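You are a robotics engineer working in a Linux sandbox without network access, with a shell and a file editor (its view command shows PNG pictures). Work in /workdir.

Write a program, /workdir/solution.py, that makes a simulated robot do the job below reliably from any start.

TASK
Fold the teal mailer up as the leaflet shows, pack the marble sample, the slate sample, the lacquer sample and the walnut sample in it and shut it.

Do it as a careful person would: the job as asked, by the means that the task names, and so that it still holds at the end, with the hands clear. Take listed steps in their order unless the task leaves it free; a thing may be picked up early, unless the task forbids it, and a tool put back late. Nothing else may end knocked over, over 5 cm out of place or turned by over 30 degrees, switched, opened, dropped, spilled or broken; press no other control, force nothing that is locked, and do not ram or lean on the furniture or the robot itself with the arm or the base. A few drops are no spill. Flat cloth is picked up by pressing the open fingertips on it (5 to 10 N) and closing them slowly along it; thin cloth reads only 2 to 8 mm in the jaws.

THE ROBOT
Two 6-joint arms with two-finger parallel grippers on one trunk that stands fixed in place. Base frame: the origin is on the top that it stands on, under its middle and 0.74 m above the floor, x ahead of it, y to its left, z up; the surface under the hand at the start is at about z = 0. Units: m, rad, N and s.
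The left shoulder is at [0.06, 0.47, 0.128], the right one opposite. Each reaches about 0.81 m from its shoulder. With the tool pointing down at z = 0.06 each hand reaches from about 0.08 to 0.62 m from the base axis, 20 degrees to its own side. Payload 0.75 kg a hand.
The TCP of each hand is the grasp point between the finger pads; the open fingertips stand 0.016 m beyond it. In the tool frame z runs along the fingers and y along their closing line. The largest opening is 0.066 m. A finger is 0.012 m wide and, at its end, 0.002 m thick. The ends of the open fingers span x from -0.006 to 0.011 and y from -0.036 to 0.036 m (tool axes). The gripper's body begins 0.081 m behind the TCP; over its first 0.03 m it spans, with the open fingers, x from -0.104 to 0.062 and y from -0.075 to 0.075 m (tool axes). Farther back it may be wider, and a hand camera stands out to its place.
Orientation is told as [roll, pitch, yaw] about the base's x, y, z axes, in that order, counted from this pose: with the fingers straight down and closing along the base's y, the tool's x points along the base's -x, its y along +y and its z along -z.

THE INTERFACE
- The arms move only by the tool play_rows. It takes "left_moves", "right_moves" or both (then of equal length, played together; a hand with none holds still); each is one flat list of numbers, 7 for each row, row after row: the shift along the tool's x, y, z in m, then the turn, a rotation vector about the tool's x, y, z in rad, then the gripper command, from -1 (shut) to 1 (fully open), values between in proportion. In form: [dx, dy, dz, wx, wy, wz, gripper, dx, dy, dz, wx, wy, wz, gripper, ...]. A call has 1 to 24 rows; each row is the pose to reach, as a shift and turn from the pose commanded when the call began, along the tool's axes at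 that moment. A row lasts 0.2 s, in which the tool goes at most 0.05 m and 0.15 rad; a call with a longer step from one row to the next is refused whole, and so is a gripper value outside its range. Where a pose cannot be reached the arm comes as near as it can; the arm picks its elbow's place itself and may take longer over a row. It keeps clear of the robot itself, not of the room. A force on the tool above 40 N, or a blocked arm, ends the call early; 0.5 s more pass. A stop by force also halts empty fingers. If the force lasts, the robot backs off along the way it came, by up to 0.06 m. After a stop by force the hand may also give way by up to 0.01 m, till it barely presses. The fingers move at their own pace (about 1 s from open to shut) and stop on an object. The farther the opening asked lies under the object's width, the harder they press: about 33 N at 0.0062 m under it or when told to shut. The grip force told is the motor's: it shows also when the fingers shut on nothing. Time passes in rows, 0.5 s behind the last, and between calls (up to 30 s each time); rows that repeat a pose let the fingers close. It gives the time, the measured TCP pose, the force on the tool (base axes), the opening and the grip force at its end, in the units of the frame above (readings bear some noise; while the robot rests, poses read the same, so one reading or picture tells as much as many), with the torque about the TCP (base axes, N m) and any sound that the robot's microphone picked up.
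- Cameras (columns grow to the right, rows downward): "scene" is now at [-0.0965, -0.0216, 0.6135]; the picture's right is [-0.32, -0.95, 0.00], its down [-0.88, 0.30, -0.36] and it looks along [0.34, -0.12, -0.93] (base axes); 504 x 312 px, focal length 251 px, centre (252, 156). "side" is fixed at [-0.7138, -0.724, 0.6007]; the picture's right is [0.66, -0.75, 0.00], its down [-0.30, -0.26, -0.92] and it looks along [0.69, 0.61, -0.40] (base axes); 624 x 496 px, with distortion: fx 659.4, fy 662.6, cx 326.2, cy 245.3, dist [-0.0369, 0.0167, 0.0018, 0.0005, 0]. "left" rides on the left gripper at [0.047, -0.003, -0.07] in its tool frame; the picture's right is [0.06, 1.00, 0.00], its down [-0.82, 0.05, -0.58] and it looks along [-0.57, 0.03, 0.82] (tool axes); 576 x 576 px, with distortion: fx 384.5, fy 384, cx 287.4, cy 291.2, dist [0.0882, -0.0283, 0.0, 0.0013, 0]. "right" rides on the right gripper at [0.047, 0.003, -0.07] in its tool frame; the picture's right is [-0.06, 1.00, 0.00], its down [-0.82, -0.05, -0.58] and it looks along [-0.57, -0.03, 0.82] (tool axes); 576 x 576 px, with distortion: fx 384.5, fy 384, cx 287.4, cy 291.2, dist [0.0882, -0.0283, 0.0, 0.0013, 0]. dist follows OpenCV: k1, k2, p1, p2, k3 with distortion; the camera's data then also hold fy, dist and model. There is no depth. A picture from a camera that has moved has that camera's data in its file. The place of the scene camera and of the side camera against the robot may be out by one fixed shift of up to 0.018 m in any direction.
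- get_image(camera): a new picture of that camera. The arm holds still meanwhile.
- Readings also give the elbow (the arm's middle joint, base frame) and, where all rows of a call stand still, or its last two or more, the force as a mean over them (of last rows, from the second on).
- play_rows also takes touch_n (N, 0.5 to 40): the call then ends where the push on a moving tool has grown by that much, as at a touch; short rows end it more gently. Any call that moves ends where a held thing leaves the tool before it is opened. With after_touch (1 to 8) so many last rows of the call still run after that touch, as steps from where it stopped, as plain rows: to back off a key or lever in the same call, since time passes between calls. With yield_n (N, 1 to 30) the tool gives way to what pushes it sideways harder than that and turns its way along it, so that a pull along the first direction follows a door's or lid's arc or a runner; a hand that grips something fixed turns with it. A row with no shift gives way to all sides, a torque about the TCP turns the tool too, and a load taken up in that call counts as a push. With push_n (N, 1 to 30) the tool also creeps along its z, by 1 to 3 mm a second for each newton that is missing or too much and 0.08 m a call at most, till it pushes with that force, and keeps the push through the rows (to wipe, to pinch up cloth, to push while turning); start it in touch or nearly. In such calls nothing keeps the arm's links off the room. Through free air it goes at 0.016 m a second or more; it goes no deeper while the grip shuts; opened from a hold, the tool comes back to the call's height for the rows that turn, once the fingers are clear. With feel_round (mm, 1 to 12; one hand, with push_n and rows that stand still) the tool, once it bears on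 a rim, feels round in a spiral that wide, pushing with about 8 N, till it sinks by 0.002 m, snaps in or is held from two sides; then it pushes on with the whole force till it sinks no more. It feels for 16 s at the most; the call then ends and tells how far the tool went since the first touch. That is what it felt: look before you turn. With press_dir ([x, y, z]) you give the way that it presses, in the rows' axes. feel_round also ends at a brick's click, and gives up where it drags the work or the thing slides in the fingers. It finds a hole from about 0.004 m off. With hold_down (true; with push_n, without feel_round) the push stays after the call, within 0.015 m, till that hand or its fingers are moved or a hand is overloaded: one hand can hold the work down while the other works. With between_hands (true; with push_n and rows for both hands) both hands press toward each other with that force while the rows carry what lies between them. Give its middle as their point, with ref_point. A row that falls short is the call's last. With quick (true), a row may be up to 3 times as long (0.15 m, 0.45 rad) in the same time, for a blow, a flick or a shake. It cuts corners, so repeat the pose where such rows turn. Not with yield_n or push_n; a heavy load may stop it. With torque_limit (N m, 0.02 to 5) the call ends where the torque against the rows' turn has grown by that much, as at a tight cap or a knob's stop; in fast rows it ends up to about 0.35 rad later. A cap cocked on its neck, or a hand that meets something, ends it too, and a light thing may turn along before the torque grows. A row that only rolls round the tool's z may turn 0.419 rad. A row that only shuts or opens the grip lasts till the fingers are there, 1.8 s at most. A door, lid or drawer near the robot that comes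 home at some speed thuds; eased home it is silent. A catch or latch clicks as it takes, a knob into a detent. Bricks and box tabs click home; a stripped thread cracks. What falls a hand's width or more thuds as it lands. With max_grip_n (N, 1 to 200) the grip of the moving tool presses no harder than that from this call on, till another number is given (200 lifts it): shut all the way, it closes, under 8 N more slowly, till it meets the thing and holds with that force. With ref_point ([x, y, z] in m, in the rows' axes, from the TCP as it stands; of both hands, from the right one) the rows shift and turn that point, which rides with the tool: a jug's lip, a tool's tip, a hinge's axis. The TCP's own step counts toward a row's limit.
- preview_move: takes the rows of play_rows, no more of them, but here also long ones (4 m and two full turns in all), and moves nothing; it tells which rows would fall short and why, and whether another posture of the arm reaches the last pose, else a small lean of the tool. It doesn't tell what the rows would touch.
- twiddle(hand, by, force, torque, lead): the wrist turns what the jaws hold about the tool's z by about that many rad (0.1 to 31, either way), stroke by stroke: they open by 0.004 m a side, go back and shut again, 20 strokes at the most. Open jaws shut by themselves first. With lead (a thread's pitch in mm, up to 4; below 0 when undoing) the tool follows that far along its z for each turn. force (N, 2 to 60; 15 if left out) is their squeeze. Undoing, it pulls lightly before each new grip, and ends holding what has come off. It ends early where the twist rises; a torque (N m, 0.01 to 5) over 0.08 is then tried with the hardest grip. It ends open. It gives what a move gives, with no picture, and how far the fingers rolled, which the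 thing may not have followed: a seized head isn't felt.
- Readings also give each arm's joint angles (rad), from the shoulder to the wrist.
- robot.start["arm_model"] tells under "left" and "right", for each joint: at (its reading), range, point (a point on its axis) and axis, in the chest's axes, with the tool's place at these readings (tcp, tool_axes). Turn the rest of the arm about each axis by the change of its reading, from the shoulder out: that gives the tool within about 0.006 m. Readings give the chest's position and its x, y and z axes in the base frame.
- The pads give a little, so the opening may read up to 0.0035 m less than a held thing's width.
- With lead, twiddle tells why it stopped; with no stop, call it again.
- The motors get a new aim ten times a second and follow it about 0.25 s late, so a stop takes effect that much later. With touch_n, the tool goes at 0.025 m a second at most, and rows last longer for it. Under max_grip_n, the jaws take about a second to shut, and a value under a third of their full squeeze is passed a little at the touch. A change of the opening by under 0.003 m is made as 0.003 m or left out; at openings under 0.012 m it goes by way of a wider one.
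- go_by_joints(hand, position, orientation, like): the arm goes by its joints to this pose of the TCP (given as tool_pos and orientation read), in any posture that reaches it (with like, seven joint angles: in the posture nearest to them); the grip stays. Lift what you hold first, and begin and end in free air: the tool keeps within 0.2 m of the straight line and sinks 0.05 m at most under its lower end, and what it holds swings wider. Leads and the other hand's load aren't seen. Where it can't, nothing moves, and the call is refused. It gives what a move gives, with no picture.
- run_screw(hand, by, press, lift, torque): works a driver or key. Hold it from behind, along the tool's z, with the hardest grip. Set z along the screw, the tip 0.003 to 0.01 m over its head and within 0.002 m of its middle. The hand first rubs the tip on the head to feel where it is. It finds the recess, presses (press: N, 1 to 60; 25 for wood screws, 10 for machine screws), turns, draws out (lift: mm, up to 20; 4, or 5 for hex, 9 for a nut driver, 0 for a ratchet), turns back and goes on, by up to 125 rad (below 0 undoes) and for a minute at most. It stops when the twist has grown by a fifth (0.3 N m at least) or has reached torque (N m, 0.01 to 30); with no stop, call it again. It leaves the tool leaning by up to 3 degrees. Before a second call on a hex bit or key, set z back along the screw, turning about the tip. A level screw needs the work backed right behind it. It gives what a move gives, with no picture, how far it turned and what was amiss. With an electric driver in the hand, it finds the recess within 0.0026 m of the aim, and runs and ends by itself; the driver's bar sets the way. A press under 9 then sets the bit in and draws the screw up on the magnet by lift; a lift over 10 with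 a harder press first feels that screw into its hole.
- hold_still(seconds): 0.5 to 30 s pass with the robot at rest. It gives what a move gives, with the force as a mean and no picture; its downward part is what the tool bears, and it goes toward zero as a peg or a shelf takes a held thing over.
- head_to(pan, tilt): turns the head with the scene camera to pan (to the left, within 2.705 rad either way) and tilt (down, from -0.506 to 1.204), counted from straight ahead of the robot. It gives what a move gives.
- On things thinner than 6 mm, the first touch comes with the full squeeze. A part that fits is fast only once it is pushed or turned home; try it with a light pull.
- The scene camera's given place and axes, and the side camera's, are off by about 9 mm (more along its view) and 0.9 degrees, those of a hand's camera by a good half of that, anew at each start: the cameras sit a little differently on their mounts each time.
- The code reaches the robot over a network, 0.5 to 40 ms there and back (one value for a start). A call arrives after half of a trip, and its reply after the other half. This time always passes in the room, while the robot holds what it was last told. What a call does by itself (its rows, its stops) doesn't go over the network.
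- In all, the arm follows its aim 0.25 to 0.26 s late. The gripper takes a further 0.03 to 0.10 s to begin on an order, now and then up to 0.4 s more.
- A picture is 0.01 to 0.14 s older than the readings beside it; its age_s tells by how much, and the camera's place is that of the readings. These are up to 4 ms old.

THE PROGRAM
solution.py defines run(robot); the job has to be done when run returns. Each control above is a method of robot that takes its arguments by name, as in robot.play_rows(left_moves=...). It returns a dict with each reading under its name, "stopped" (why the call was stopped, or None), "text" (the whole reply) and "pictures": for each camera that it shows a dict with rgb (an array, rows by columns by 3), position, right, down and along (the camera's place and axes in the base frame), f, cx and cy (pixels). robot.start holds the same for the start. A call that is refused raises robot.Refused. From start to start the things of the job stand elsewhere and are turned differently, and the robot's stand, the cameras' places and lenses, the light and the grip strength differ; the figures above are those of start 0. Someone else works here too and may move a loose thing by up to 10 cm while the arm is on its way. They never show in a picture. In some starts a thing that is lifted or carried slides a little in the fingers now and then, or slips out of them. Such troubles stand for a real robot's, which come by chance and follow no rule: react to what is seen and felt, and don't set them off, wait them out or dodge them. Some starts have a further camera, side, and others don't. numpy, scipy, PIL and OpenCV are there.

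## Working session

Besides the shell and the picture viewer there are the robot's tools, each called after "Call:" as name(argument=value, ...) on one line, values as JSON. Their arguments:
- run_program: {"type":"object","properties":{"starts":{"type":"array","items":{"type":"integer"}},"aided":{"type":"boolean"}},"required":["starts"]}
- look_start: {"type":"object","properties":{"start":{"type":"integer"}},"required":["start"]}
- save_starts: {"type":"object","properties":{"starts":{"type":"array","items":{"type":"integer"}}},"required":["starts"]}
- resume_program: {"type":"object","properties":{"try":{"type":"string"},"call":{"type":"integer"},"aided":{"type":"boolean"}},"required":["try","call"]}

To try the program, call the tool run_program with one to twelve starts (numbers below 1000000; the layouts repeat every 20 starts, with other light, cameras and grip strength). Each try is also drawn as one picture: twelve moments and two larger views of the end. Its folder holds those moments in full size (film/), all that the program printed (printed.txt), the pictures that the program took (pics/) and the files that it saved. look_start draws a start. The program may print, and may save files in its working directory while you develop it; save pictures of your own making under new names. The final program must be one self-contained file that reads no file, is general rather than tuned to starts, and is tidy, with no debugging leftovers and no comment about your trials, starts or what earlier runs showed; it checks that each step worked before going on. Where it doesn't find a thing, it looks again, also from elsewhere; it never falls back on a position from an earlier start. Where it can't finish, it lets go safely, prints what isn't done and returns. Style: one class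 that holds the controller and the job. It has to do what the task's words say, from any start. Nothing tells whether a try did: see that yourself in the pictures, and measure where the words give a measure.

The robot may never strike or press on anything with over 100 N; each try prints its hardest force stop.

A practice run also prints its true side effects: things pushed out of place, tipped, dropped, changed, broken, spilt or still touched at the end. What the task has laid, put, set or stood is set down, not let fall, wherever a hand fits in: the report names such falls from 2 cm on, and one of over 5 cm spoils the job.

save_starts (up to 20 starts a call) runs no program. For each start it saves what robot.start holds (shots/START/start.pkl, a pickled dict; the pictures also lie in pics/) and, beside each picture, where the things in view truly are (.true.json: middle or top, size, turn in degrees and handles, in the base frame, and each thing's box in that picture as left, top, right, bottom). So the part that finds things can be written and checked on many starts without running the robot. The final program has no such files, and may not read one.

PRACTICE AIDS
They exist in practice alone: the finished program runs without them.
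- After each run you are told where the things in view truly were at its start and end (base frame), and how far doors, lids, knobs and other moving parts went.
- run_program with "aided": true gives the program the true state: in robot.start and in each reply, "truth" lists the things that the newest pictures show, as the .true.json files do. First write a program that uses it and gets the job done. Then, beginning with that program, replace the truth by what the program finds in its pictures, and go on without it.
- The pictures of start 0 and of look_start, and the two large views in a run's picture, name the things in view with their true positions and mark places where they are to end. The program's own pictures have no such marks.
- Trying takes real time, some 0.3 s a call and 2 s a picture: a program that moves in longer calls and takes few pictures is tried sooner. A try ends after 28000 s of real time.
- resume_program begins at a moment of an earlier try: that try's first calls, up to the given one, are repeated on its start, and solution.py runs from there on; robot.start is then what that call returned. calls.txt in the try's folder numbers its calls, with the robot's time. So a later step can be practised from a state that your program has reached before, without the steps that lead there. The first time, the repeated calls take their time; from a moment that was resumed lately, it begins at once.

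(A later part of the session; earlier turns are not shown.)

View /tmp/all.png

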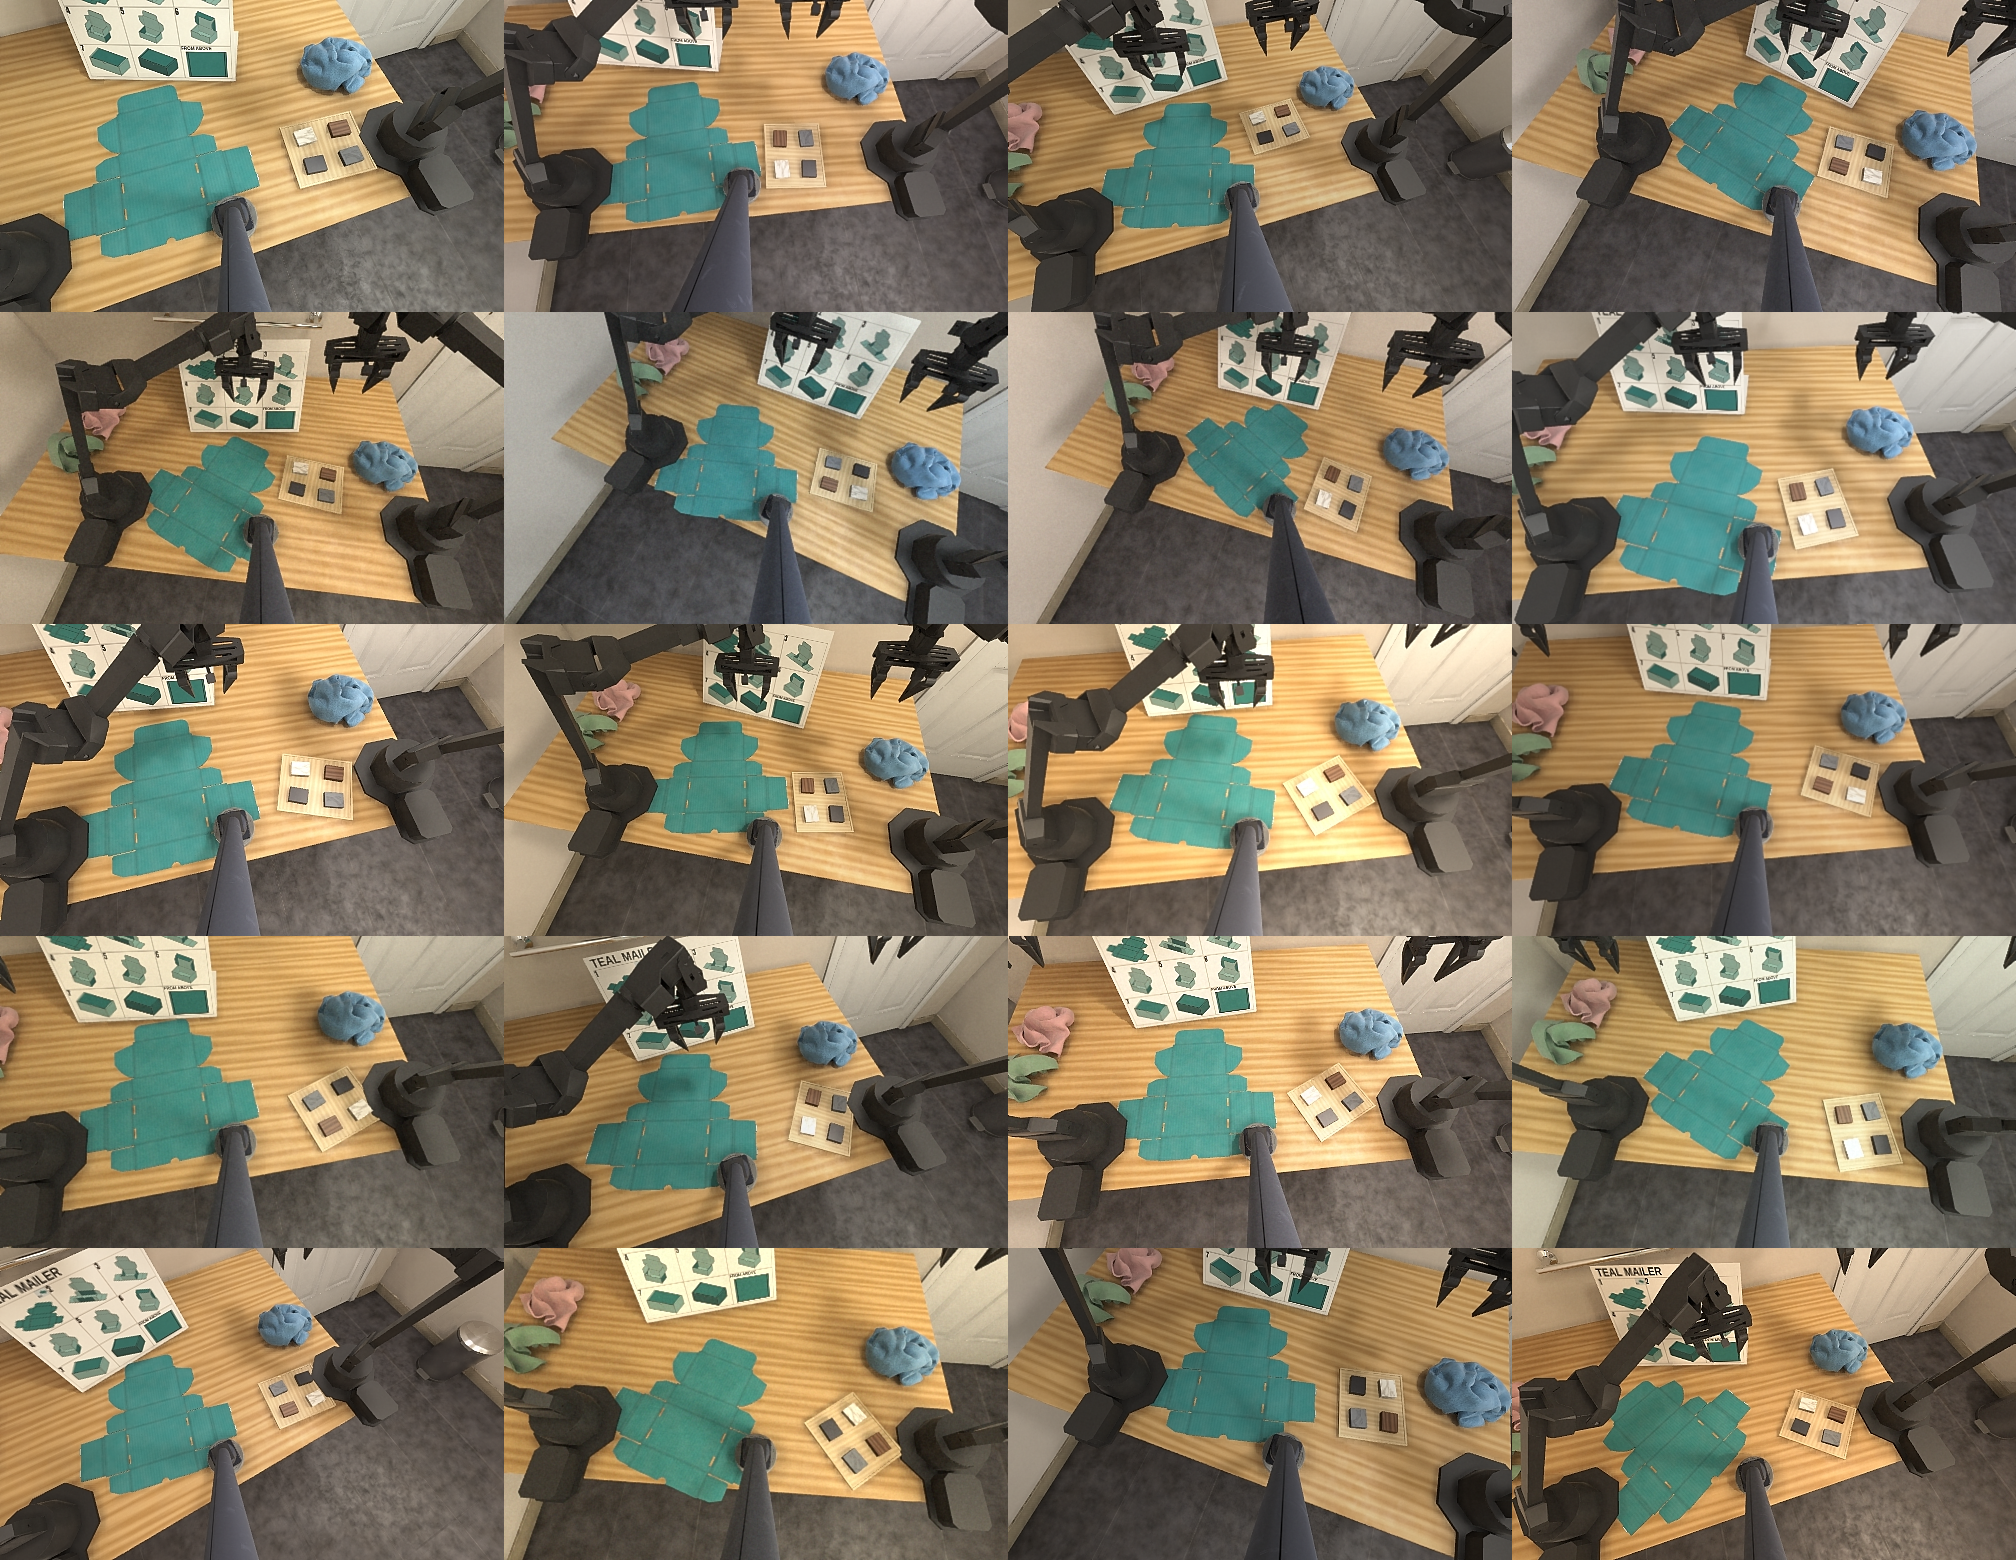

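```bash
cd /workdir; cat > /tmp/m.py <<'E'
import pickle,json,glob,numpy as np,cv2
ims=[]
for s in [0,1,4,8,12,19]:
    st=pickle.load(open(f'shots/{s}/start.pkl','rb'))
    ims.append(st['pictures']['side']['rgb'])
g=np.vstack([np.hstack(ims[i*3:i*3+3]) for i in range(2)])
cv2.imwrite('/tmp/all.png',g[...,::-1])
T={}
for s in range(20):
    for f in glob.glob(f'shots/{s}/pics/*.true.json'):
        TT=json.load(open(f))['things']
        m=[t for t in TT if t['name']=='teal mailer']
        if not m: continue
        m=m[0]; c=np.array(m['centre']); a=np.radians(m['yaw']+90); R=np.array([[np.cos(a),-np.sin(a),0],[np.sin(a),np.cos(a),0],[0,0,1]])
        for t in TT:
            if 'mailer' in t['name'] and 'pivot' in t:
                T.setdefault(t['name'],[]).append(np.r_[R.T@(np.array(t['centre'])-c),R.T@(np.array(t['pivot'])-c),R.T@np.array(t['axis']), R.T@(np.array(t['handles'][0])-c) if 'handles' in t else np.zeros(3), t['shut_open']])
            elif t['name'] not in T: T[t['name']]=None; print(t)
np.set_printoptions(precision=4,suppress=True,linewidth=200)
for k,v in T.items():
    if v: print(k,len(v),np.mean(v,0))
E
python3 /tmp/m.py
```

```text
{'name': 'teal mailer', 'centre': [0.125, 0.146, 0.002], 'size': [0.196, 0.123, 0.003], 'yaw': -92.0, 'tilt': 0, 'foot_top_z': [0.0, 0.003], 'box': [228, 250, 337, 289]}
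{'name': 'marble sample', 'centre': [0.141, -0.23, 0.014], 'size': [0.04, 0.05, 0.016], 'yaw': 179.0, 'tilt': 0, 'foot_top_z': [0.006, 0.022], 'box': [426, 315, 464, 342]}
{'name': 'teal mailer inside', 'top': [0.129, 0.146, 0.003], 'size': [0.152, 0.096], 'yaw': -92.0}
{'name': 'slate sample', 'centre': [0.056, -0.318, 0.014], 'size': [0.04, 0.05, 0.016], 'yaw': 179.0, 'tilt': 0, 'foot_top_z': [0.006, 0.022], 'box': [443, 354, 485, 386]}
{'name': 'lacquer sample', 'centre': [0.063, -0.225, 0.014], 'size': [0.04, 0.05, 0.016], 'yaw': 173.0, 'tilt': 0, 'foot_top_z': [0.006, 0.022], 'box': [396, 332, 435, 361]}
{'name': 'walnut sample', 'centre': [0.134, -0.324, 0.014], 'size': [0.04, 0.05, 0.016], 'yaw': 173.0, 'tilt': 0, 'foot_top_z': [0.006, 0.022], 'box': [471, 336, 513, 365]}
{'name': 'fingertip towel', 'centre': [0.454, 0.679, 0.019], 'corners': [[0.334, 0.617, 0.003], [0.496, 0.603, 0.018], [0.546, 0.674, 0.003], [0.453, 0.784, 0.016]], 'top_z': 0.056, 'own_corners': [[0.475, 0.755, 0.003], [0.546, 0.674, 0.003], [0.334, 0.617, 0.003], [0.465, 0.736, 0.029]], 'lies_open': 0.33, 'box': [203, 159, 248, 195]}
{'name': 'blue pyjama top', 'centre': [0.324, -0.4, 0.029], 'corners': [[0.226, -0.405, 0.006], [0.298, -0.506, 0.002], [0.42, -0.435, 0.002], [0.331, -0.302, 0.036]], 'top_z': 0.091, 'own_corners': [[0.372, -0.42, 0.002], [0.306, -0.414, 0.001], [0.238, -0.42, 0.001], [0.389, -0.362, 0.001]], 'lies_open': 0.2, 'neck': [0.269, -0.385, 0.022], 'box': [529, 278, 650, 359]}
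{'name': 'sample board', 'centre': [0.098, -0.274, 0.005], 'size': [0.17, 0.2, 0.009], 'yaw': 176.0, 'tilt': 0, 'foot_top_z': [0.0, 0.009], 'box': [373, 311, 525, 406]}
{'name': 'mailer leaflet', 'centre': [0.532, 0.238, 0.133], 'size': [0.42, 0.193, 0.265], 'yaw': -100.0, 'tilt': 0, 'foot_top_z': [0.0, 0.265], 'box': [330, 111, 529, 271]}
teal mailer left lid wing 56 [ 0.1855  0.1106  0.      0.1828  0.0873  0.      0.9994  0.001   0.      0.1983  0.1333  0.     90.      0.    ]
teal mailer left back ear 48 [ 0.0918  0.1225  0.      0.094   0.095   0.      0.9997  0.0008  0.      0.0878  0.1446  0.     90.      0.    ]
teal mailer left inner wall 28 [-0.0003  0.1992  0.     -0.0002  0.1681  0.      1.0006  0.0012  0.     -0.0003  0.2224  0.     90.      0.    ]
teal mailer left wall top 28 [-0.0002  0.1647  0.     -0.0002  0.1611  0.      1.0006  0.0012  0.      0.      0.      0.     90.      0.    ]
teal mailer left outer wall 20 [ 0.0003  0.1299  0.      0.0002  0.0984  0.      0.9996 -0.002   0.      0.      0.      0.     90.      0.    ]
teal mailer tuck flap 60 [ 0.2721  0.0002  0.      0.2441  0.0003  0.      0.0011 -0.9996  0.      0.2922  0.0003  0.     90.      0.    ]
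teal mailer right lid wing 52 [ 0.1855 -0.1103  0.      0.183  -0.0868  0.     -0.9997 -0.0011  0.      0.1984 -0.1328  0.     90.      0.    ]
teal mailer lid 52 [ 0.1845  0.0002  0.      0.1246  0.0002  0.      0.0012 -0.9994  0.      0.      0.      0.     90.      0.    ]
teal mailer right back ear 52 [ 0.0919 -0.1222  0.      0.094  -0.0948  0.     -0.9997 -0.0011  0.      0.088  -0.1443  0.     90.      0.    ]
teal mailer back wall 52 [ 0.0931  0.0001  0.      0.0615  0.0001  0.      0.0011 -0.9997  0.      0.      0.      0.     90.      0.    ]
teal mailer right wall top 32 [ 0.0003 -0.165   0.      0.0003 -0.1614  0.     -1.0004 -0.0018  0.      0.      0.      0.     90.      0.    ]
teal mailer right outer wall 32 [ 0.0003 -0.1301  0.      0.0002 -0.0983  0.     -1.0005 -0.001   0.      0.      0.      0.     90.      0.    ]
teal mailer right inner wall 20 [ 0.0008 -0.1991  0.      0.0006 -0.168   0.     -1.001  -0.0032  0.      0.0007 -0.2226  0.     90.      0.    ]
teal mailer left front ear 8 [-0.0921  0.1225  0.     -0.0935  0.0947  0.      0.9998  0.0007  0.     -0.0878  0.1437  0.     90.      0.    ]
teal mailer right front ear 4 [-0.0912 -0.122   0.     -0.0926 -0.0949  0.     -1.004  -0.0038  0.     -0.0865 -0.1442  0.     90.      0.    ]
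teal mailer front wall 4 [-0.0918  0.      0.     -0.0607  0.0001  0.     -0.0038  1.004   0.      0.      0.      0.     90.      0.    ]
```

View /tmp/all.png

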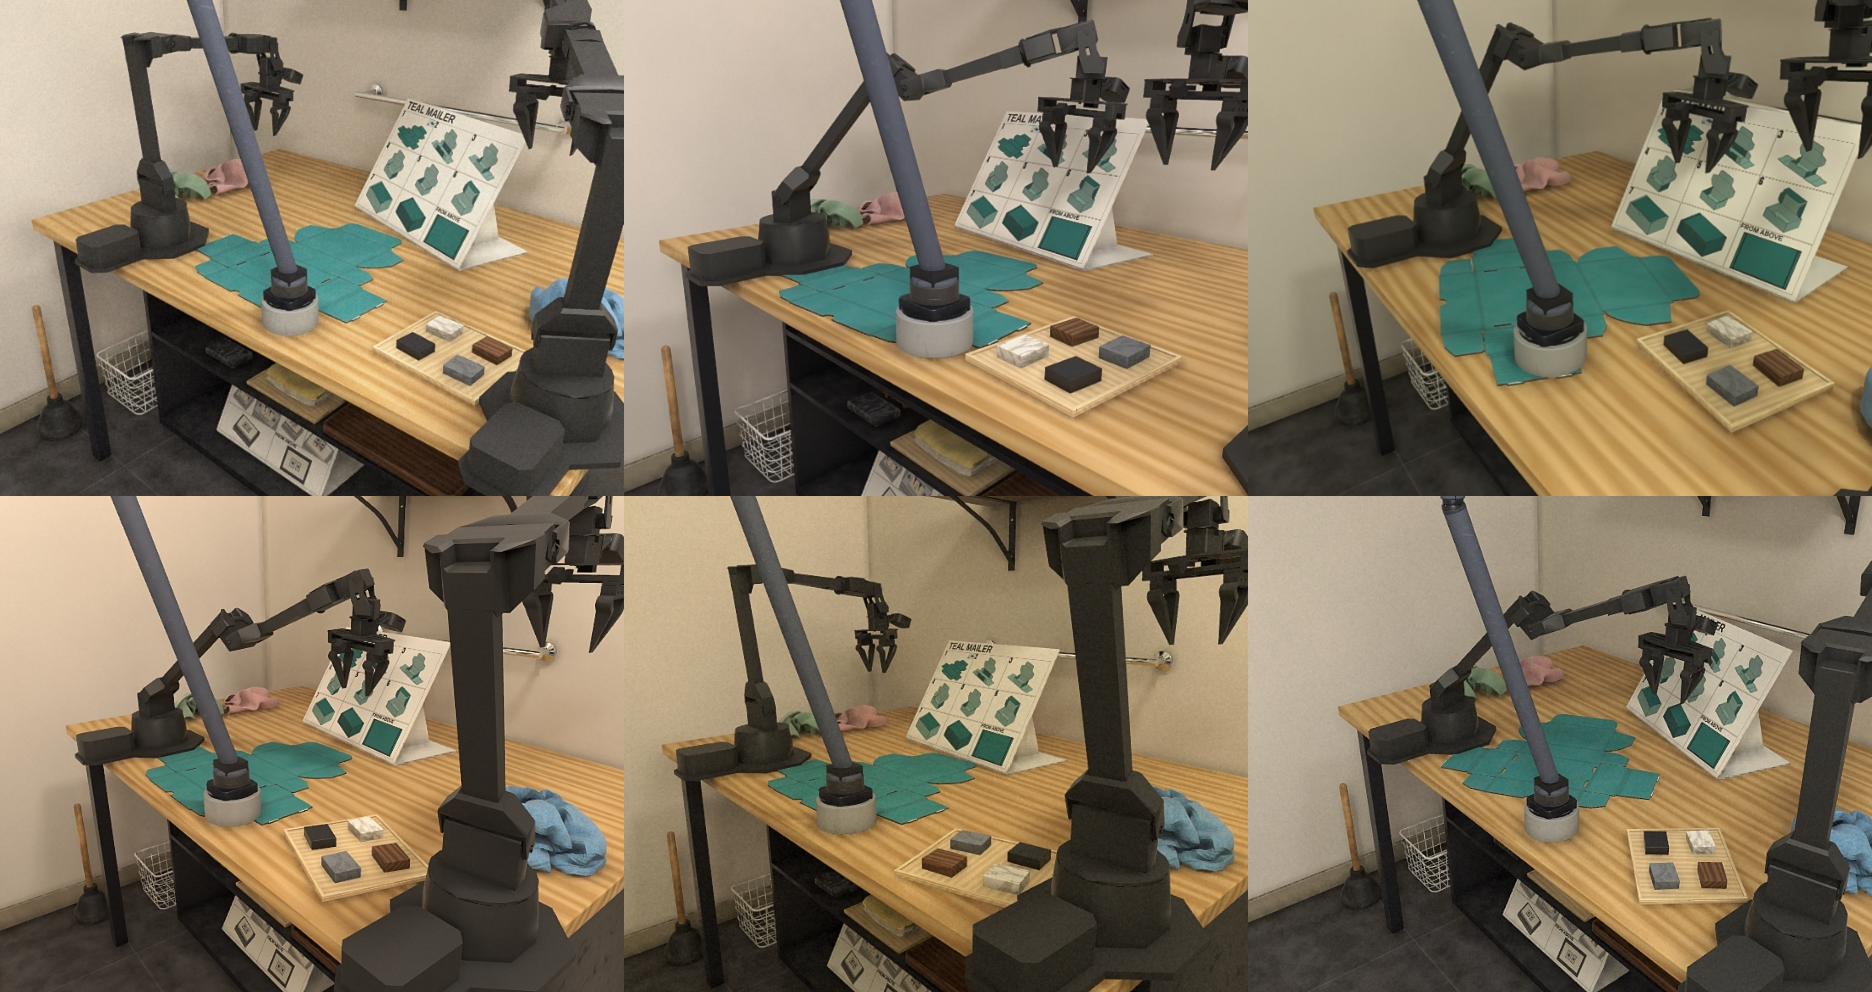

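```bash
mkdir -p /workdir/dev; cd /workdir; cat > dev/base0.py <<'E'
import numpy as np, cv2, pickle
from scipy.spatial.transform import Rotation as Rot
R0=np.diag([-1.,1,-1])
def ori(rpy): return Rot.from_euler('xyz',rpy).as_matrix()@R0
class B:
    def __init__(s,robot):
        s.r=robot; s.last=robot.start
        s.cmd={h:s.meas(h) for h in('left','right')}
        s.g={h:1.0 for h in s.cmd}
    def meas(s,h):
        return np.array(s.last[h+'_tool_pos'],float),ori(s.last[h+'_orientation'])
    def go(s,h,p,R=None,g=None,v=0.04,w=0.12,hold=0,**kw):
        p0,Ra=s.cmd[h]; R=Ra if R is None else R; p=np.array(p,float)
        if g is not None: s.g[h]=g
        rv=Rot.from_matrix(Ra.T@R).as_rotvec()
        n=max(1,int(np.ceil(max(np.linalg.norm(p-p0)/v,np.linalg.norm(rv)/w))))
        P=[(p0+(p-p0)*k/n,Ra@Rot.from_rotvec(rv*k/n).as_matrix()) for k in range(1,n+1)]
        P+=[P[-1]]*hold
        while P:
            ch,P=P[:24],P[24:]
            p0,Ra=s.cmd[h]; rows=[]
            for q,Q in ch: rows+=list(Ra.T@(q-p0))+list(Rot.from_matrix(Ra.T@Q).as_rotvec())+[s.g[h]]
            s.last=s.r.play_rows(**{h+'_moves':[float(x) for x in rows]},**kw)
            s.cmd[h]=ch[-1]
            if s.last['stopped']:
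                print('STOP',s.last['stopped']); s.cmd[h]=s.meas(h); break
        m=s.meas(h)
        print(h,'cmd',p.round(4),'err mm',((m[0]-p)*1000).round(1),'rot',np.degrees(Rot.from_matrix(m[1]@R.T).as_rotvec()).round(1),'F',s.last[h+'_wrist_force'])
E
cat dev/base0.py > solution.py; cat >> solution.py <<'E'
def run(robot):
    import os
    print(os.getcwd(), os.listdir('.'))
    b=B(robot)
    print([t['name'] for t in robot.start['truth']])
    b.go('left',[0.30,0.40,0.30],ori([0,0,0]))
    print(b.last['text']); print(b.last.keys(), b.last['pictures'].keys())
    b.go('left',[0.30,0.26,0.30],ori([0,-0.35,-0.15]))
    r=robot.get_image(camera='left'); print(r['text'], r.keys())
    b.go('left',[0.36,0.25,0.22],ori([0,-0.35,-0.15]))
    r=robot.get_image(camera='left')
    b.go('left',[0.20,0.15,0.30],ori([0,0.5,0]))
    r=robot.get_image(camera='left')
    b.go('left',[0.17,0.25,0.12],ori([0,0.5,0]))
    r=robot.get_image(camera='left')
    print(r['truth'])
    b.go('left',[0.17,0.25,0.12],ori([0,0.5,0]),g=-1,hold=5)
    r=robot.get_image(camera='left')
    b.go('left',[0.30,0.45,0.3],ori([0,0.,0]))
    r=robot.head_to(pan=0.0,tilt=0.6); print(r['text'])
    robot.get_image(camera='scene')
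    r=robot.head_to(pan=0.5,tilt=1.2)
    robot.get_image(camera='scene')
    robot.get_image(camera='side')
E
```

```text
(no output)
```

Call:
run_program(starts=[0], aided=true)

```text
start 0: the program ran to its end; ended at 15 s after 17 calls; force stops 0; side effects: none; picture: runs/002_start0/film.png
truly, at the start (base frame, m): teal mailer middle [0.125, 0.146, 0.002], turned -92.0 degrees; marble sample middle [0.141, -0.23, 0.014], turned 179.0 degrees; teal mailer inside top [0.129, 0.146, 0.003], turned -92.0 degrees; slate sample middle [0.056, -0.318, 0.014], turned 179.0 degrees; lacquer sample middle [0.063, -0.225, 0.014], turned 173.0 degrees; walnut sample middle [0.134, -0.324, 0.014], turned 173.0 degrees; fingertip towel middle [0.454, 0.679, 0.019], its own corners [[0.475, 0.755, 0.003], [0.546, 0.674, 0.003], [0.334, 0.617, 0.003], [0.465, 0.736, 0.029]], 33% lying open; teal mailer left lid wing middle [0.315, 0.249, 0.002], turned to 0.0 degrees (shut 90.0, open 0.0); blue pyjama top middle [0.324, -0.4, 0.029], its own corners (two of the hem, then the upper outer ends) [[0.372, -0.42, 0.002], [0.306, -0.414, 0.001], [0.238, -0.42, 0.001], [0.389, -0.362, 0.001]], the middle of its top edge [0.269, -0.385, 0.022], 20% lying open; fingertip towel middle [0.28, 0.71, 0.023], its own corners [[0.336, 0.695, 0.003], [0.292, 0.608, 0.003], [0.227, 0.621, 0.003], [0.358, 0.745, 0.003]], 27% lying open; teal mailer left back ear middle [0.222, 0.265, 0.002], turned to 0.0 degrees (shut 90.0, open 0.0); teal mailer left inner wall middle [0.133, 0.345, 0.002], turned to 0.0 degrees (shut 90.0, open 0.0); teal mailer left wall top middle [0.132, 0.311, 0.002], turned to 0.0 degrees (shut 90.0, open 0.0); sample board middle [0.098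, -0.274, 0.005], turned 176.0 degrees; teal mailer left outer wall middle [0.13, 0.276, 0.002], turned to 0.0 degrees (shut 90.0, open 0.0); teal mailer tuck flap middle [0.397, 0.135, 0.002], turned to -0.0 degrees (shut 90.0, open 0.0)
truly, at the end (base frame, m): teal mailer middle [0.125, 0.146, 0.002], turned -92.0 degrees; marble sample middle [0.141, -0.23, 0.014], turned 179.0 degrees; teal mailer inside top [0.129, 0.146, 0.003], turned -92.0 degrees; slate sample middle [0.056, -0.318, 0.014], turned 179.0 degrees; lacquer sample middle [0.063, -0.225, 0.014], turned 173.0 degrees; walnut sample middle [0.134, -0.324, 0.014], turned 173.0 degrees; blue pyjama top middle [0.324, -0.4, 0.029], its own corners (two of the hem, then the upper outer ends) [[0.372, -0.42, 0.002], [0.306, -0.414, 0.001], [0.238, -0.42, 0.001], [0.389, -0.362, 0.001]], the middle of its top edge [0.269, -0.385, 0.022], 20% lying open; teal mailer left inner wall middle [0.133, 0.345, 0.002], turned to 0.0 degrees (shut 90.0, open 0.0); teal mailer left back ear middle [0.222, 0.265, 0.002], turned to 0.0 degrees (shut 90.0, open 0.0); teal mailer left lid wing middle [0.315, 0.249, 0.002], turned to 0.0 degrees (shut 90.0, open 0.0); teal mailer left wall top middle [0.132, 0.311, 0.002], turned to 0.0 degrees (shut 90.0, open 0.0); sample board middle [0.098, -0.274, 0.005], turned 176.0 degrees; fingertip towel middle [0.28, 0.71, 0.023], its own corners [[0.336, 0.695, 0.003], [0.292, 0.608, 0.003], [0.227, 0.621, 0.003], [0.358, 0.745, 0.003]], 27% lying open; teal mailer left outer wall middle [0.13, 0.276, 0.002], turned to 0.0 degrees (shut 90.0, open 0.0); fingertip towel middle [0.454, 0.679, 0.019], its own corners [[0.475, 0.755, 0.003], [0.546, 0.674, 0.003], [0.334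, 0.617, 0.003], [0.465, 0.736, 0.029]], 33% lying open; teal mailer lid middle [0.309, 0.139, 0.002], turned to -0.0 degrees (shut 90.0, open 0.0)
truly, parts that move: teal mailer left lid wing turns from 90 (shut) to 0 (open) degrees: 0 at the start, 0 to 0 on the way, 0 at the end; teal mailer left back ear turns from 90 (shut) to 0 (open) degrees: 0 at the start, 0 to 0 on the way, 0 at the end; teal mailer left inner wall turns from 90 (shut) to 0 (open) degrees: 0 at the start, 0 to 0 on the way, 0 at the end; teal mailer left wall top turns from 90 (shut) to 0 (open) degrees: 0 at the start, 0 to 0 on the way, 0 at the end; teal mailer left outer wall turns from 90 (shut) to 0 (open) degrees: 0 at the start, 0 to 0 on the way, 0 at the end; teal mailer tuck flap turns from 90 (shut) to 0 (open) degrees: -0 at the start, -0 to -0 on the way, -0 at the end; teal mailer lid turns from 90 (shut) to 0 (open) degrees: -0 at the start, -0 to -0 on the way, -0 at the end; teal mailer back wall turns from 90 (shut) to 0 (open) degrees: -0 at the start, -0 to -0 on the way, -0 at the end
, 0.311, 0.002], 'moves': 'turns', 'axis': [1.0, -0.04, 0.0], 'pivot': [0.132, 0.307, 0.002], 'now': 0.0, 'shut_open': [90.0, 0.0]}, {'name': 'teal mailer left inner wall', 'centre': [0.133, 0.345, 0.002], 'handles': [[0.134, 0.369, 0.002]], 'moves': 'turns', 'axis': [1.0, -0.04, 0.0], 'pivot': [0.132, 0.314, 0.002], 'now': 0.0, 'shut_open': [90.0, 0.0]}, {'name': 'teal mailer back wall', 'centre': [0.218, 0.142, 0.002], 'moves': 'turns', 'axis': [-0.04, -1.0, 0.0], 'pivot': [0.186, 0.144, 0.002], 'now': -0.0, 'shut_open': [90.0, 0.0]}, {'name': 'teal mailer left front ear', 'centre': [0.038, 0.272, 0.002], 'handles': [[0.043, 0.294, 0.002]], 'moves': 'turns', 'axis': [1.0, -0.04, 0.0],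 'pivot': [0.035, 0.245, 0.002], 'now': -0.0, 'shut_open': [90.0, 0.0]}, {'name': 'teal mailer left lid wing', 'centre': [0.315, 0.249, 0.002], 'handles': [[0.329, 0.271, 0.002]], 'moves': 'turns', 'axis': [1.0, -0.04, 0.0], 'pivot': [0.311, 0.226, 0.002], 'now': 0.0, 'shut_open': [90.0, 0.0]}, {'name': 'teal mailer front wall', 'centre': [0.032, 0.15, 0.002], 'moves': 'turns', 'axis': [0.04, 1.0, 0.0], 'pivot': [0.063, 0.149, 0.002], 'now': 0.0, 'shut_open': [90.0, 0.0]}, {'name': 'teal mailer lid', 'centre': [0.309, 0.139, 0.002], 'moves': 'turns', 'axis': [-0.04, -1.0, 0.0], 'pivot': [0.249, 0.141, 0.002], 'now': -0.0, 'shut_open': [90.0, 0.0]}, {'name': 'teal mailer right back ear', 'centre': [0.211, 0.02, 0.002], 'handles': [[0.207, -0.002, 0.002]], 'moves': 'turns', 'axis': [-1.0, 0.04, 0.0], 'pivot': [0.215, 0.048, 0.002], 'now': 0.0, 'shut_open': [90.0, 0.0]}]
left cmd [0.17 0.25 0.12] err mm [ 2.1 -0.2 -2.2] rot [ 0.9 -0.6 -0.2] F [1.2, -1.6, -1.0]
left cmd [0.3  0.45 0.3 ] err mm [-3.1 -2.7 -1.3] rot [0.  0.2 0. ] F [-2.6, 0.4, -5.0]
time_s: 13.8
left_tool_pos: [0.2974, 0.4473, 0.3]
left_orientation: [0.0, 0.002, -0.004]
left_wrist_force: [-3.9, -0.8, -3.8]
left_moment: [0.0, -0.06, 0.06]
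left_grip_width: 0.0
left_gripper_force: 24.6
left_joint angles: [0.094, -0.37, 0.0, 1.703, 0.0, 1.81, 0.091]
left_elbow: [0.007, 0.4751, 0.4291]
right_tool_pos: [0.2821, -0.3101, 0.3245]
right_orientation: [-0.009, 0.014, 0.002]
right_wrist_force: [0.6, 0.5, -0.5]
right_moment: [0.03, -0.02, -0.04]
right_grip_width: 0.066
right_gripper_force: 0.0
right_joint angles: [0.625, -0.225, 0.0, 1.491, 0.002, 1.894, 0.621]
right_elbow: [0.053, -0.4751, 0.434]
chest position: [-0.0, 0.0001, 0.128]
chest axes: [[1.0, 0.0, 0.0], [0.0, 1.0, 0.0], [0.0, 0.0, 1.0]]
head pan, tilt: [0.0, 0.602]
```

```bash
cd /workdir; ls -R runs/002_start0; cut -c1-300 runs/002_start0/printed.txt | head -60; cut -c1-200 runs/002_start0/calls.txt
```

```text
runs/002_start0:
calls.txt
film
film.png
pics
printed.txt
solution.py

runs/002_start0/film:
00_0s.png
01_0s.png
02_6s.png
03_6s.png
04_12s.png
05_12s.png
06_14s.png
07_14s.png
08_15s.png
09_15s.png
10_15s.png
11_15s.png

runs/002_start0/pics:
000_left.json
000_left.png
000_right.json
000_right.png
000_scene.json
000_scene.png
000_side.json
000_side.png
003_left.json
003_left.png
005_left.json
005_left.png
008_left.json
008_left.png
010_left.json
010_left.png
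012_left.json
012_left.png
016_scene.json
016_scene.png
018_scene.json
018_scene.png
019_side.json
019_side.png
/workdir/runs/002_start0 ['.link', 'solution.py', 'printed.txt', 'pics']
['teal mailer', 'marble sample', 'teal mailer inside', 'slate sample', 'lacquer sample', 'walnut sample', 'fingertip towel', 'teal mailer left lid wing', 'blue pyjama top', 'fingertip towel', 'teal mailer left back ear', 'teal mailer left inner wall', 'teal mailer left wall top', 'sample board', 'te
left cmd [0.3 0.4 0.3] err mm [ 0.3  0.6 -5.6] rot [ 0.5  0.8 -0. ] F [-0.6, 1.4, -4.2]
time_s: 1.4
left_tool_pos: [0.3003, 0.4006, 0.2944]
left_orientation: [0.009, 0.014, 0.0]
left_wrist_force: [-0.6, 1.4, -4.2]
left_moment: [-0.04, -0.03, -0.08]
left_grip_width: 0.066
left_gripper_force: 0.0
left_joint angles: [0.284, -0.326, 0.0, 1.688, -0.003, 1.798, 0.284]
left_elbow: [0.0222, 0.4811, 0.431]
right_tool_pos: [0.2821, -0.3099, 0.3247]
right_orientation: [-0.007, 0.012, 0.002]
right_wrist_force: [-0.2, 0.3, 0.4]
right_moment: [0.07, -0.03, 0.02]
right_grip_width: 0.066
right_gripper_force: 0.1
right_joint angles: [0.625, -0.225, 0.0, 1.491, 0.002, 1.892, 0.621]
right_elbow: [0.053, -0.4751, 0.434]
left joints allow a turn about the tool's z of: [3.316, -2.618]
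chest position: [-0.0, 0.0001, 0.128]
chest axes: [[1.0, 0.0, 0.0], [0.0, 1.0, 0.0], [0.0, 0.0, 1.0]]
head pan, tilt: [-0.328, 1.201]
dict_keys(['stopped', 'text', 'time_s', 'left_tool_pos', 'left_orientation', 'left_wrist_force', 'left_moment', 'left_grip_width', 'left_gripper_force', 'left_joint angles', 'left_elbow', 'right_tool_pos', 'right_orientation', 'right_wrist_force', 'right_moment', 'right_grip_width', 'right_gripper_f
left cmd [0.3  0.26 0.3 ] err mm [-3.   1.7 -1.4] rot [ 1.1  0.2 -0.3] F [-2.3, 2.5, -3.3]
taken dict_keys(['stopped', 'text', 'taken', 'truth', 'pictures'])
left cmd [0.36 0.25 0.22] err mm [-2.8 -0.7  6.7] rot [ 0.5 -0.7 -0.1] F [1.0, -0.6, 2.1]
left cmd [0.2  0.15 0.3 ] err mm [ 0.9  0.7 -4.7] rot [ 1.2 -0.9  0.2] F [-3.1, 6.1, -4.4]
left cmd [0.17 0.25 0.12] err mm [ 2.9 -1.4 -0.9] rot [ 1.1 -0.6 -0.2] F [3.4, -4.0, -0.5]
[{'name': 'teal mailer', 'centre': [0.125, 0.146, 0.002], 'size': [0.196, 0.123, 0.003], 'yaw': -92.0, 'tilt': 0, 'foot_top_z': [0.0, 0.003]}, {'name': 'marble sample', 'centre': [0.141, -0.23, 0.014], 'size': [0.04, 0.05, 0.016], 'yaw': 179.0, 'tilt': 0, 'foot_top_z': [0.006, 0.022]}, {'name': 'tea
left cmd [0.17 0.25 0.12] err mm [ 2.1 -0.2 -2.2] rot [ 0.9 -0.6 -0.2] F [1.2, -1.6, -1.0]
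left cmd [0.3  0.45 0.3 ] err mm [-3.1 -2.7 -1.3] rot [0.  0.2 0. ] F [-2.6, 0.4, -5.0]
time_s: 13.8
left_tool_pos: [0.2974, 0.4473, 0.3]
left_orientation: [0.0, 0.002, -0.004]
left_wrist_force: [-3.9, -0.8, -3.8]
left_moment: [0.0, -0.06, 0.06]
left_grip_width: 0.0
left_gripper_force: 24.6
left_joint angles: [0.094, -0.37, 0.0, 1.703, 0.0, 1.81, 0.091]
left_elbow: [0.007, 0.4751, 0.4291]
right_tool_pos: [0.2821, -0.3101, 0.3245]
right_orientation: [-0.009, 0.014, 0.002]
right_wrist_force: [0.6, 0.5, -0.5]
right_moment: [0.03, -0.02, -0.04]
right_grip_width: 0.066
right_gripper_force: 0.0
right_joint angles: [0.625, -0.225, 0.0, 1.491, 0.002, 1.894, 0.621]
right_elbow: [0.053, -0.4751, 0.434]
chest position: [-0.0, 0.0001, 0.128]
chest axes: [[1.0, 0.0, 0.0], [0.0, 1.0, 0.0], [0.0, 0.0, 1.0]]
head pan, tilt: [0.0, 0.602]
1 1.4 s play_rows
2 2.7 s play_rows
3 2.7 s get_image
4 3.8 s play_rows
5 3.8 s get_image
6 6.0 s play_rows
7 6.0 s get_image
8 7.7 s play_rows
9 7.7 s get_image
10 10.2 s play_rows
11 10.2 s get_image
12 12.4 s play_rows
13 13.8 s head_to
14 13.8 s get_image
15 15.2 s head_to
16 15.2 s get_image
17 15.2 s get_image
```

```bash
cd /workdir/runs/002_start0/pics; python3 -c "
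import cv2,numpy as np
a=[cv2.rotate(cv2.imread(f),cv2.ROTATE_180) for f in ['003_left.png','005_left.png']]
cv2.imwrite('/tmp/a.png',cv2.resize(np.hstack(a),None,fx=1.6,fy=1.6,interpolation=cv2.INTER_CUBIC))
a=[cv2.imread(f) for f in ['008_left.png','010_left.png','012_left.png']]
cv2.imwrite('/tmp/b.png',np.hstack(a))
"
```

```text
(no output)
```

View /tmp/a.png

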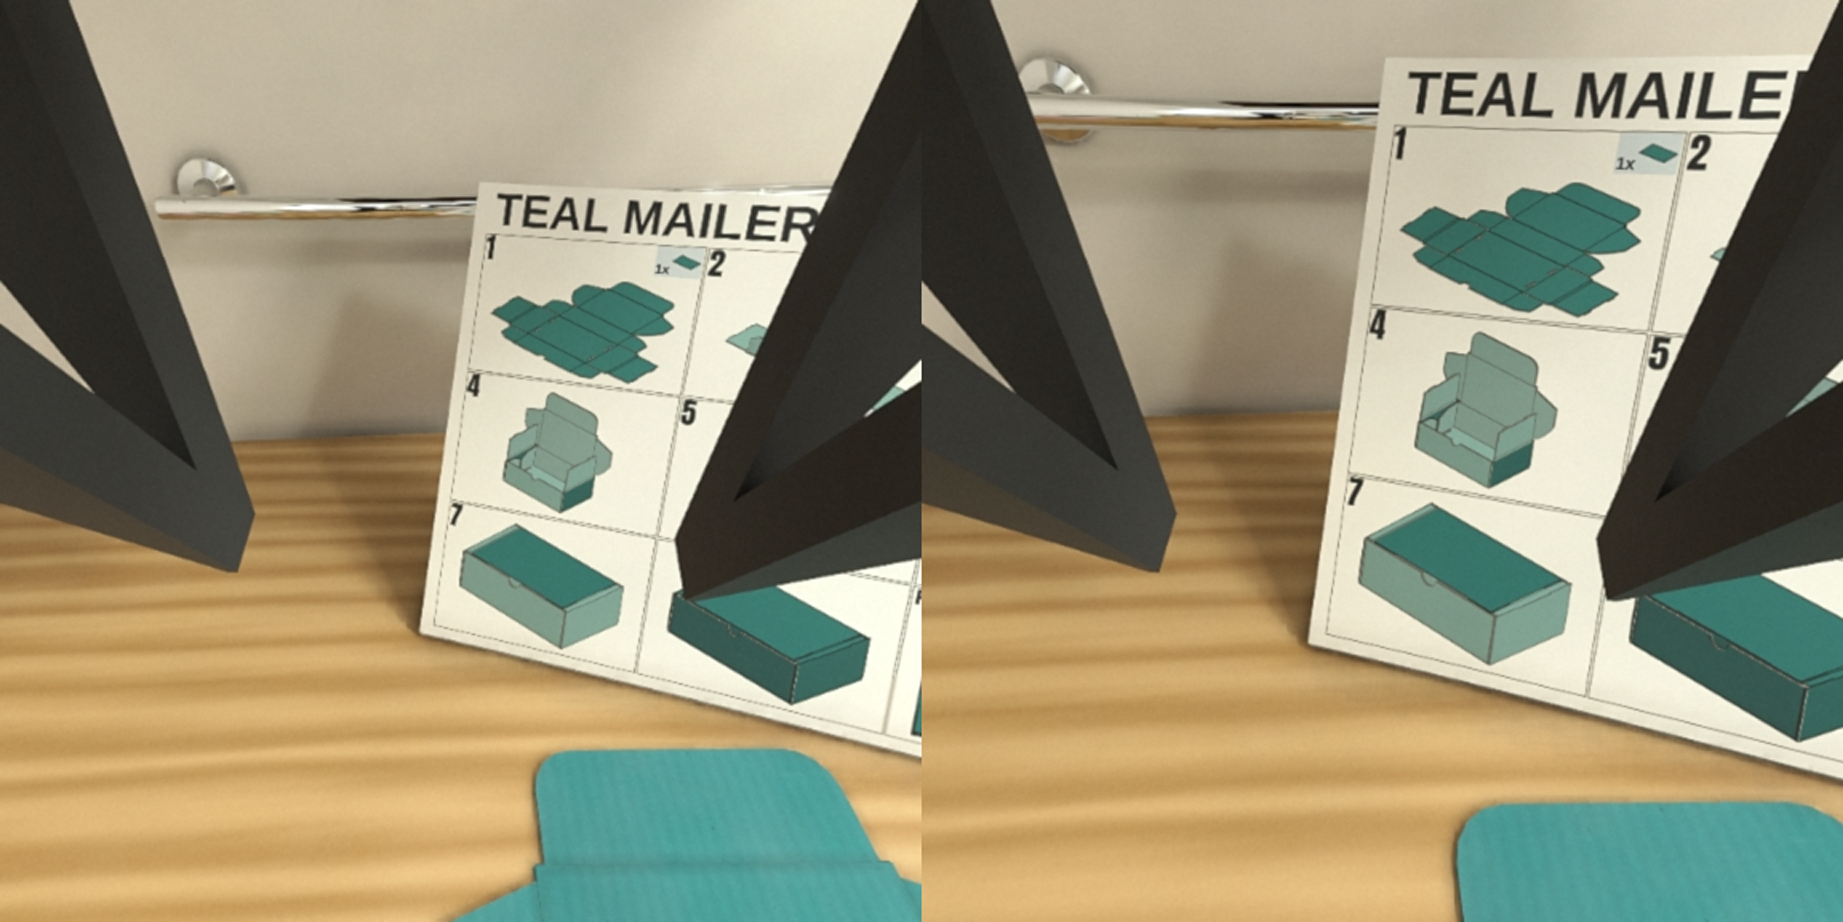

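View /tmp/b.png

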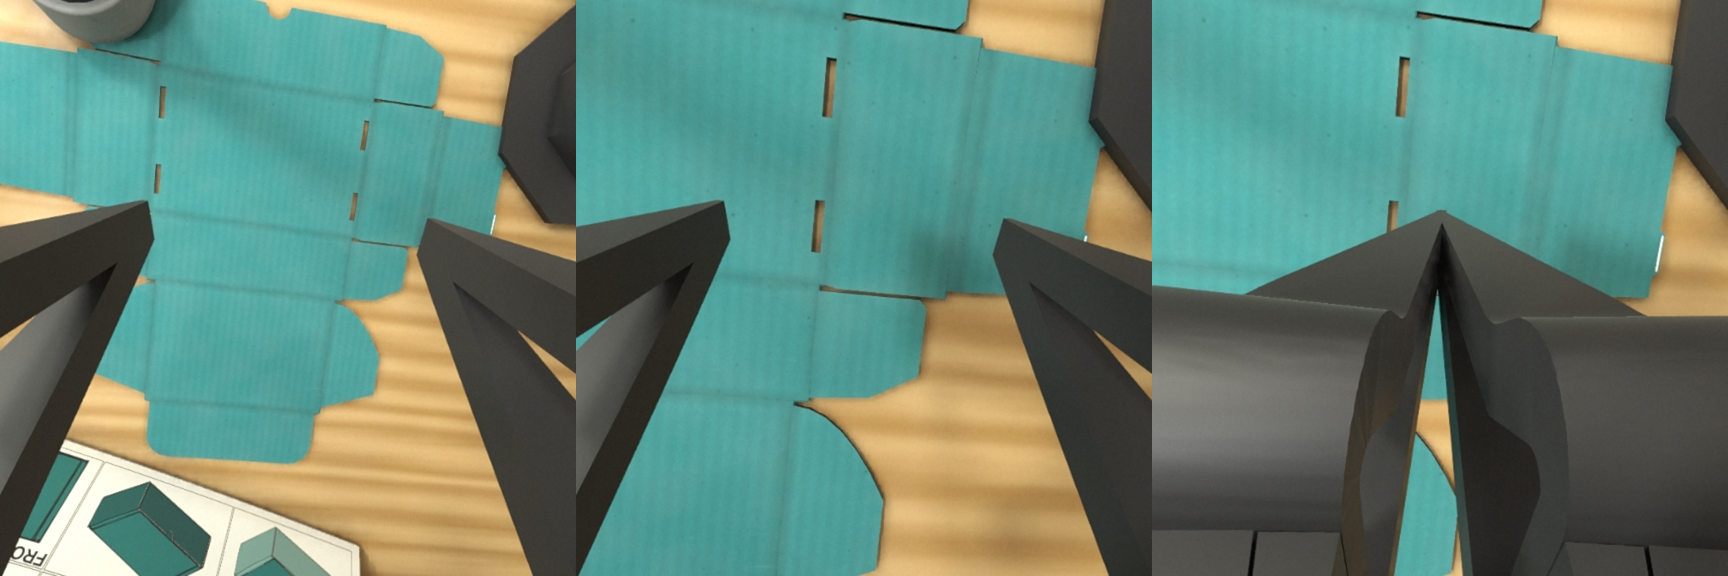

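```bash
cd /workdir; cat dev/base0.py > solution.py; cat >> solution.py <<'E'
def run(robot):
    b=B(robot)
    b.go('left',[0.30,0.40,0.30],ori([0,0,0]))
    for y,z in [(0.24,0.25),(0.13,0.25),(0.24,0.17),(0.13,0.17)]:
        b.go('left',[0.37-(0.25-z)*0.5,y,z],ori([0,-0.45,-0.17]))
        r=robot.get_image(camera='left')
    b.go('left',[0.30,0.2,0.30],ori([0,0,0]))
    for x,y in [(0.10,0.30),(0.12,0.16),(0.22,0.08),(0.3,0.15),(0.25,0.28),(0.40,0.15)]:
        b.go('left',[x,y,0.17],ori([0,0.6,0]))
        r=robot.get_image(camera='left')
E
```

```text
(no output)
```

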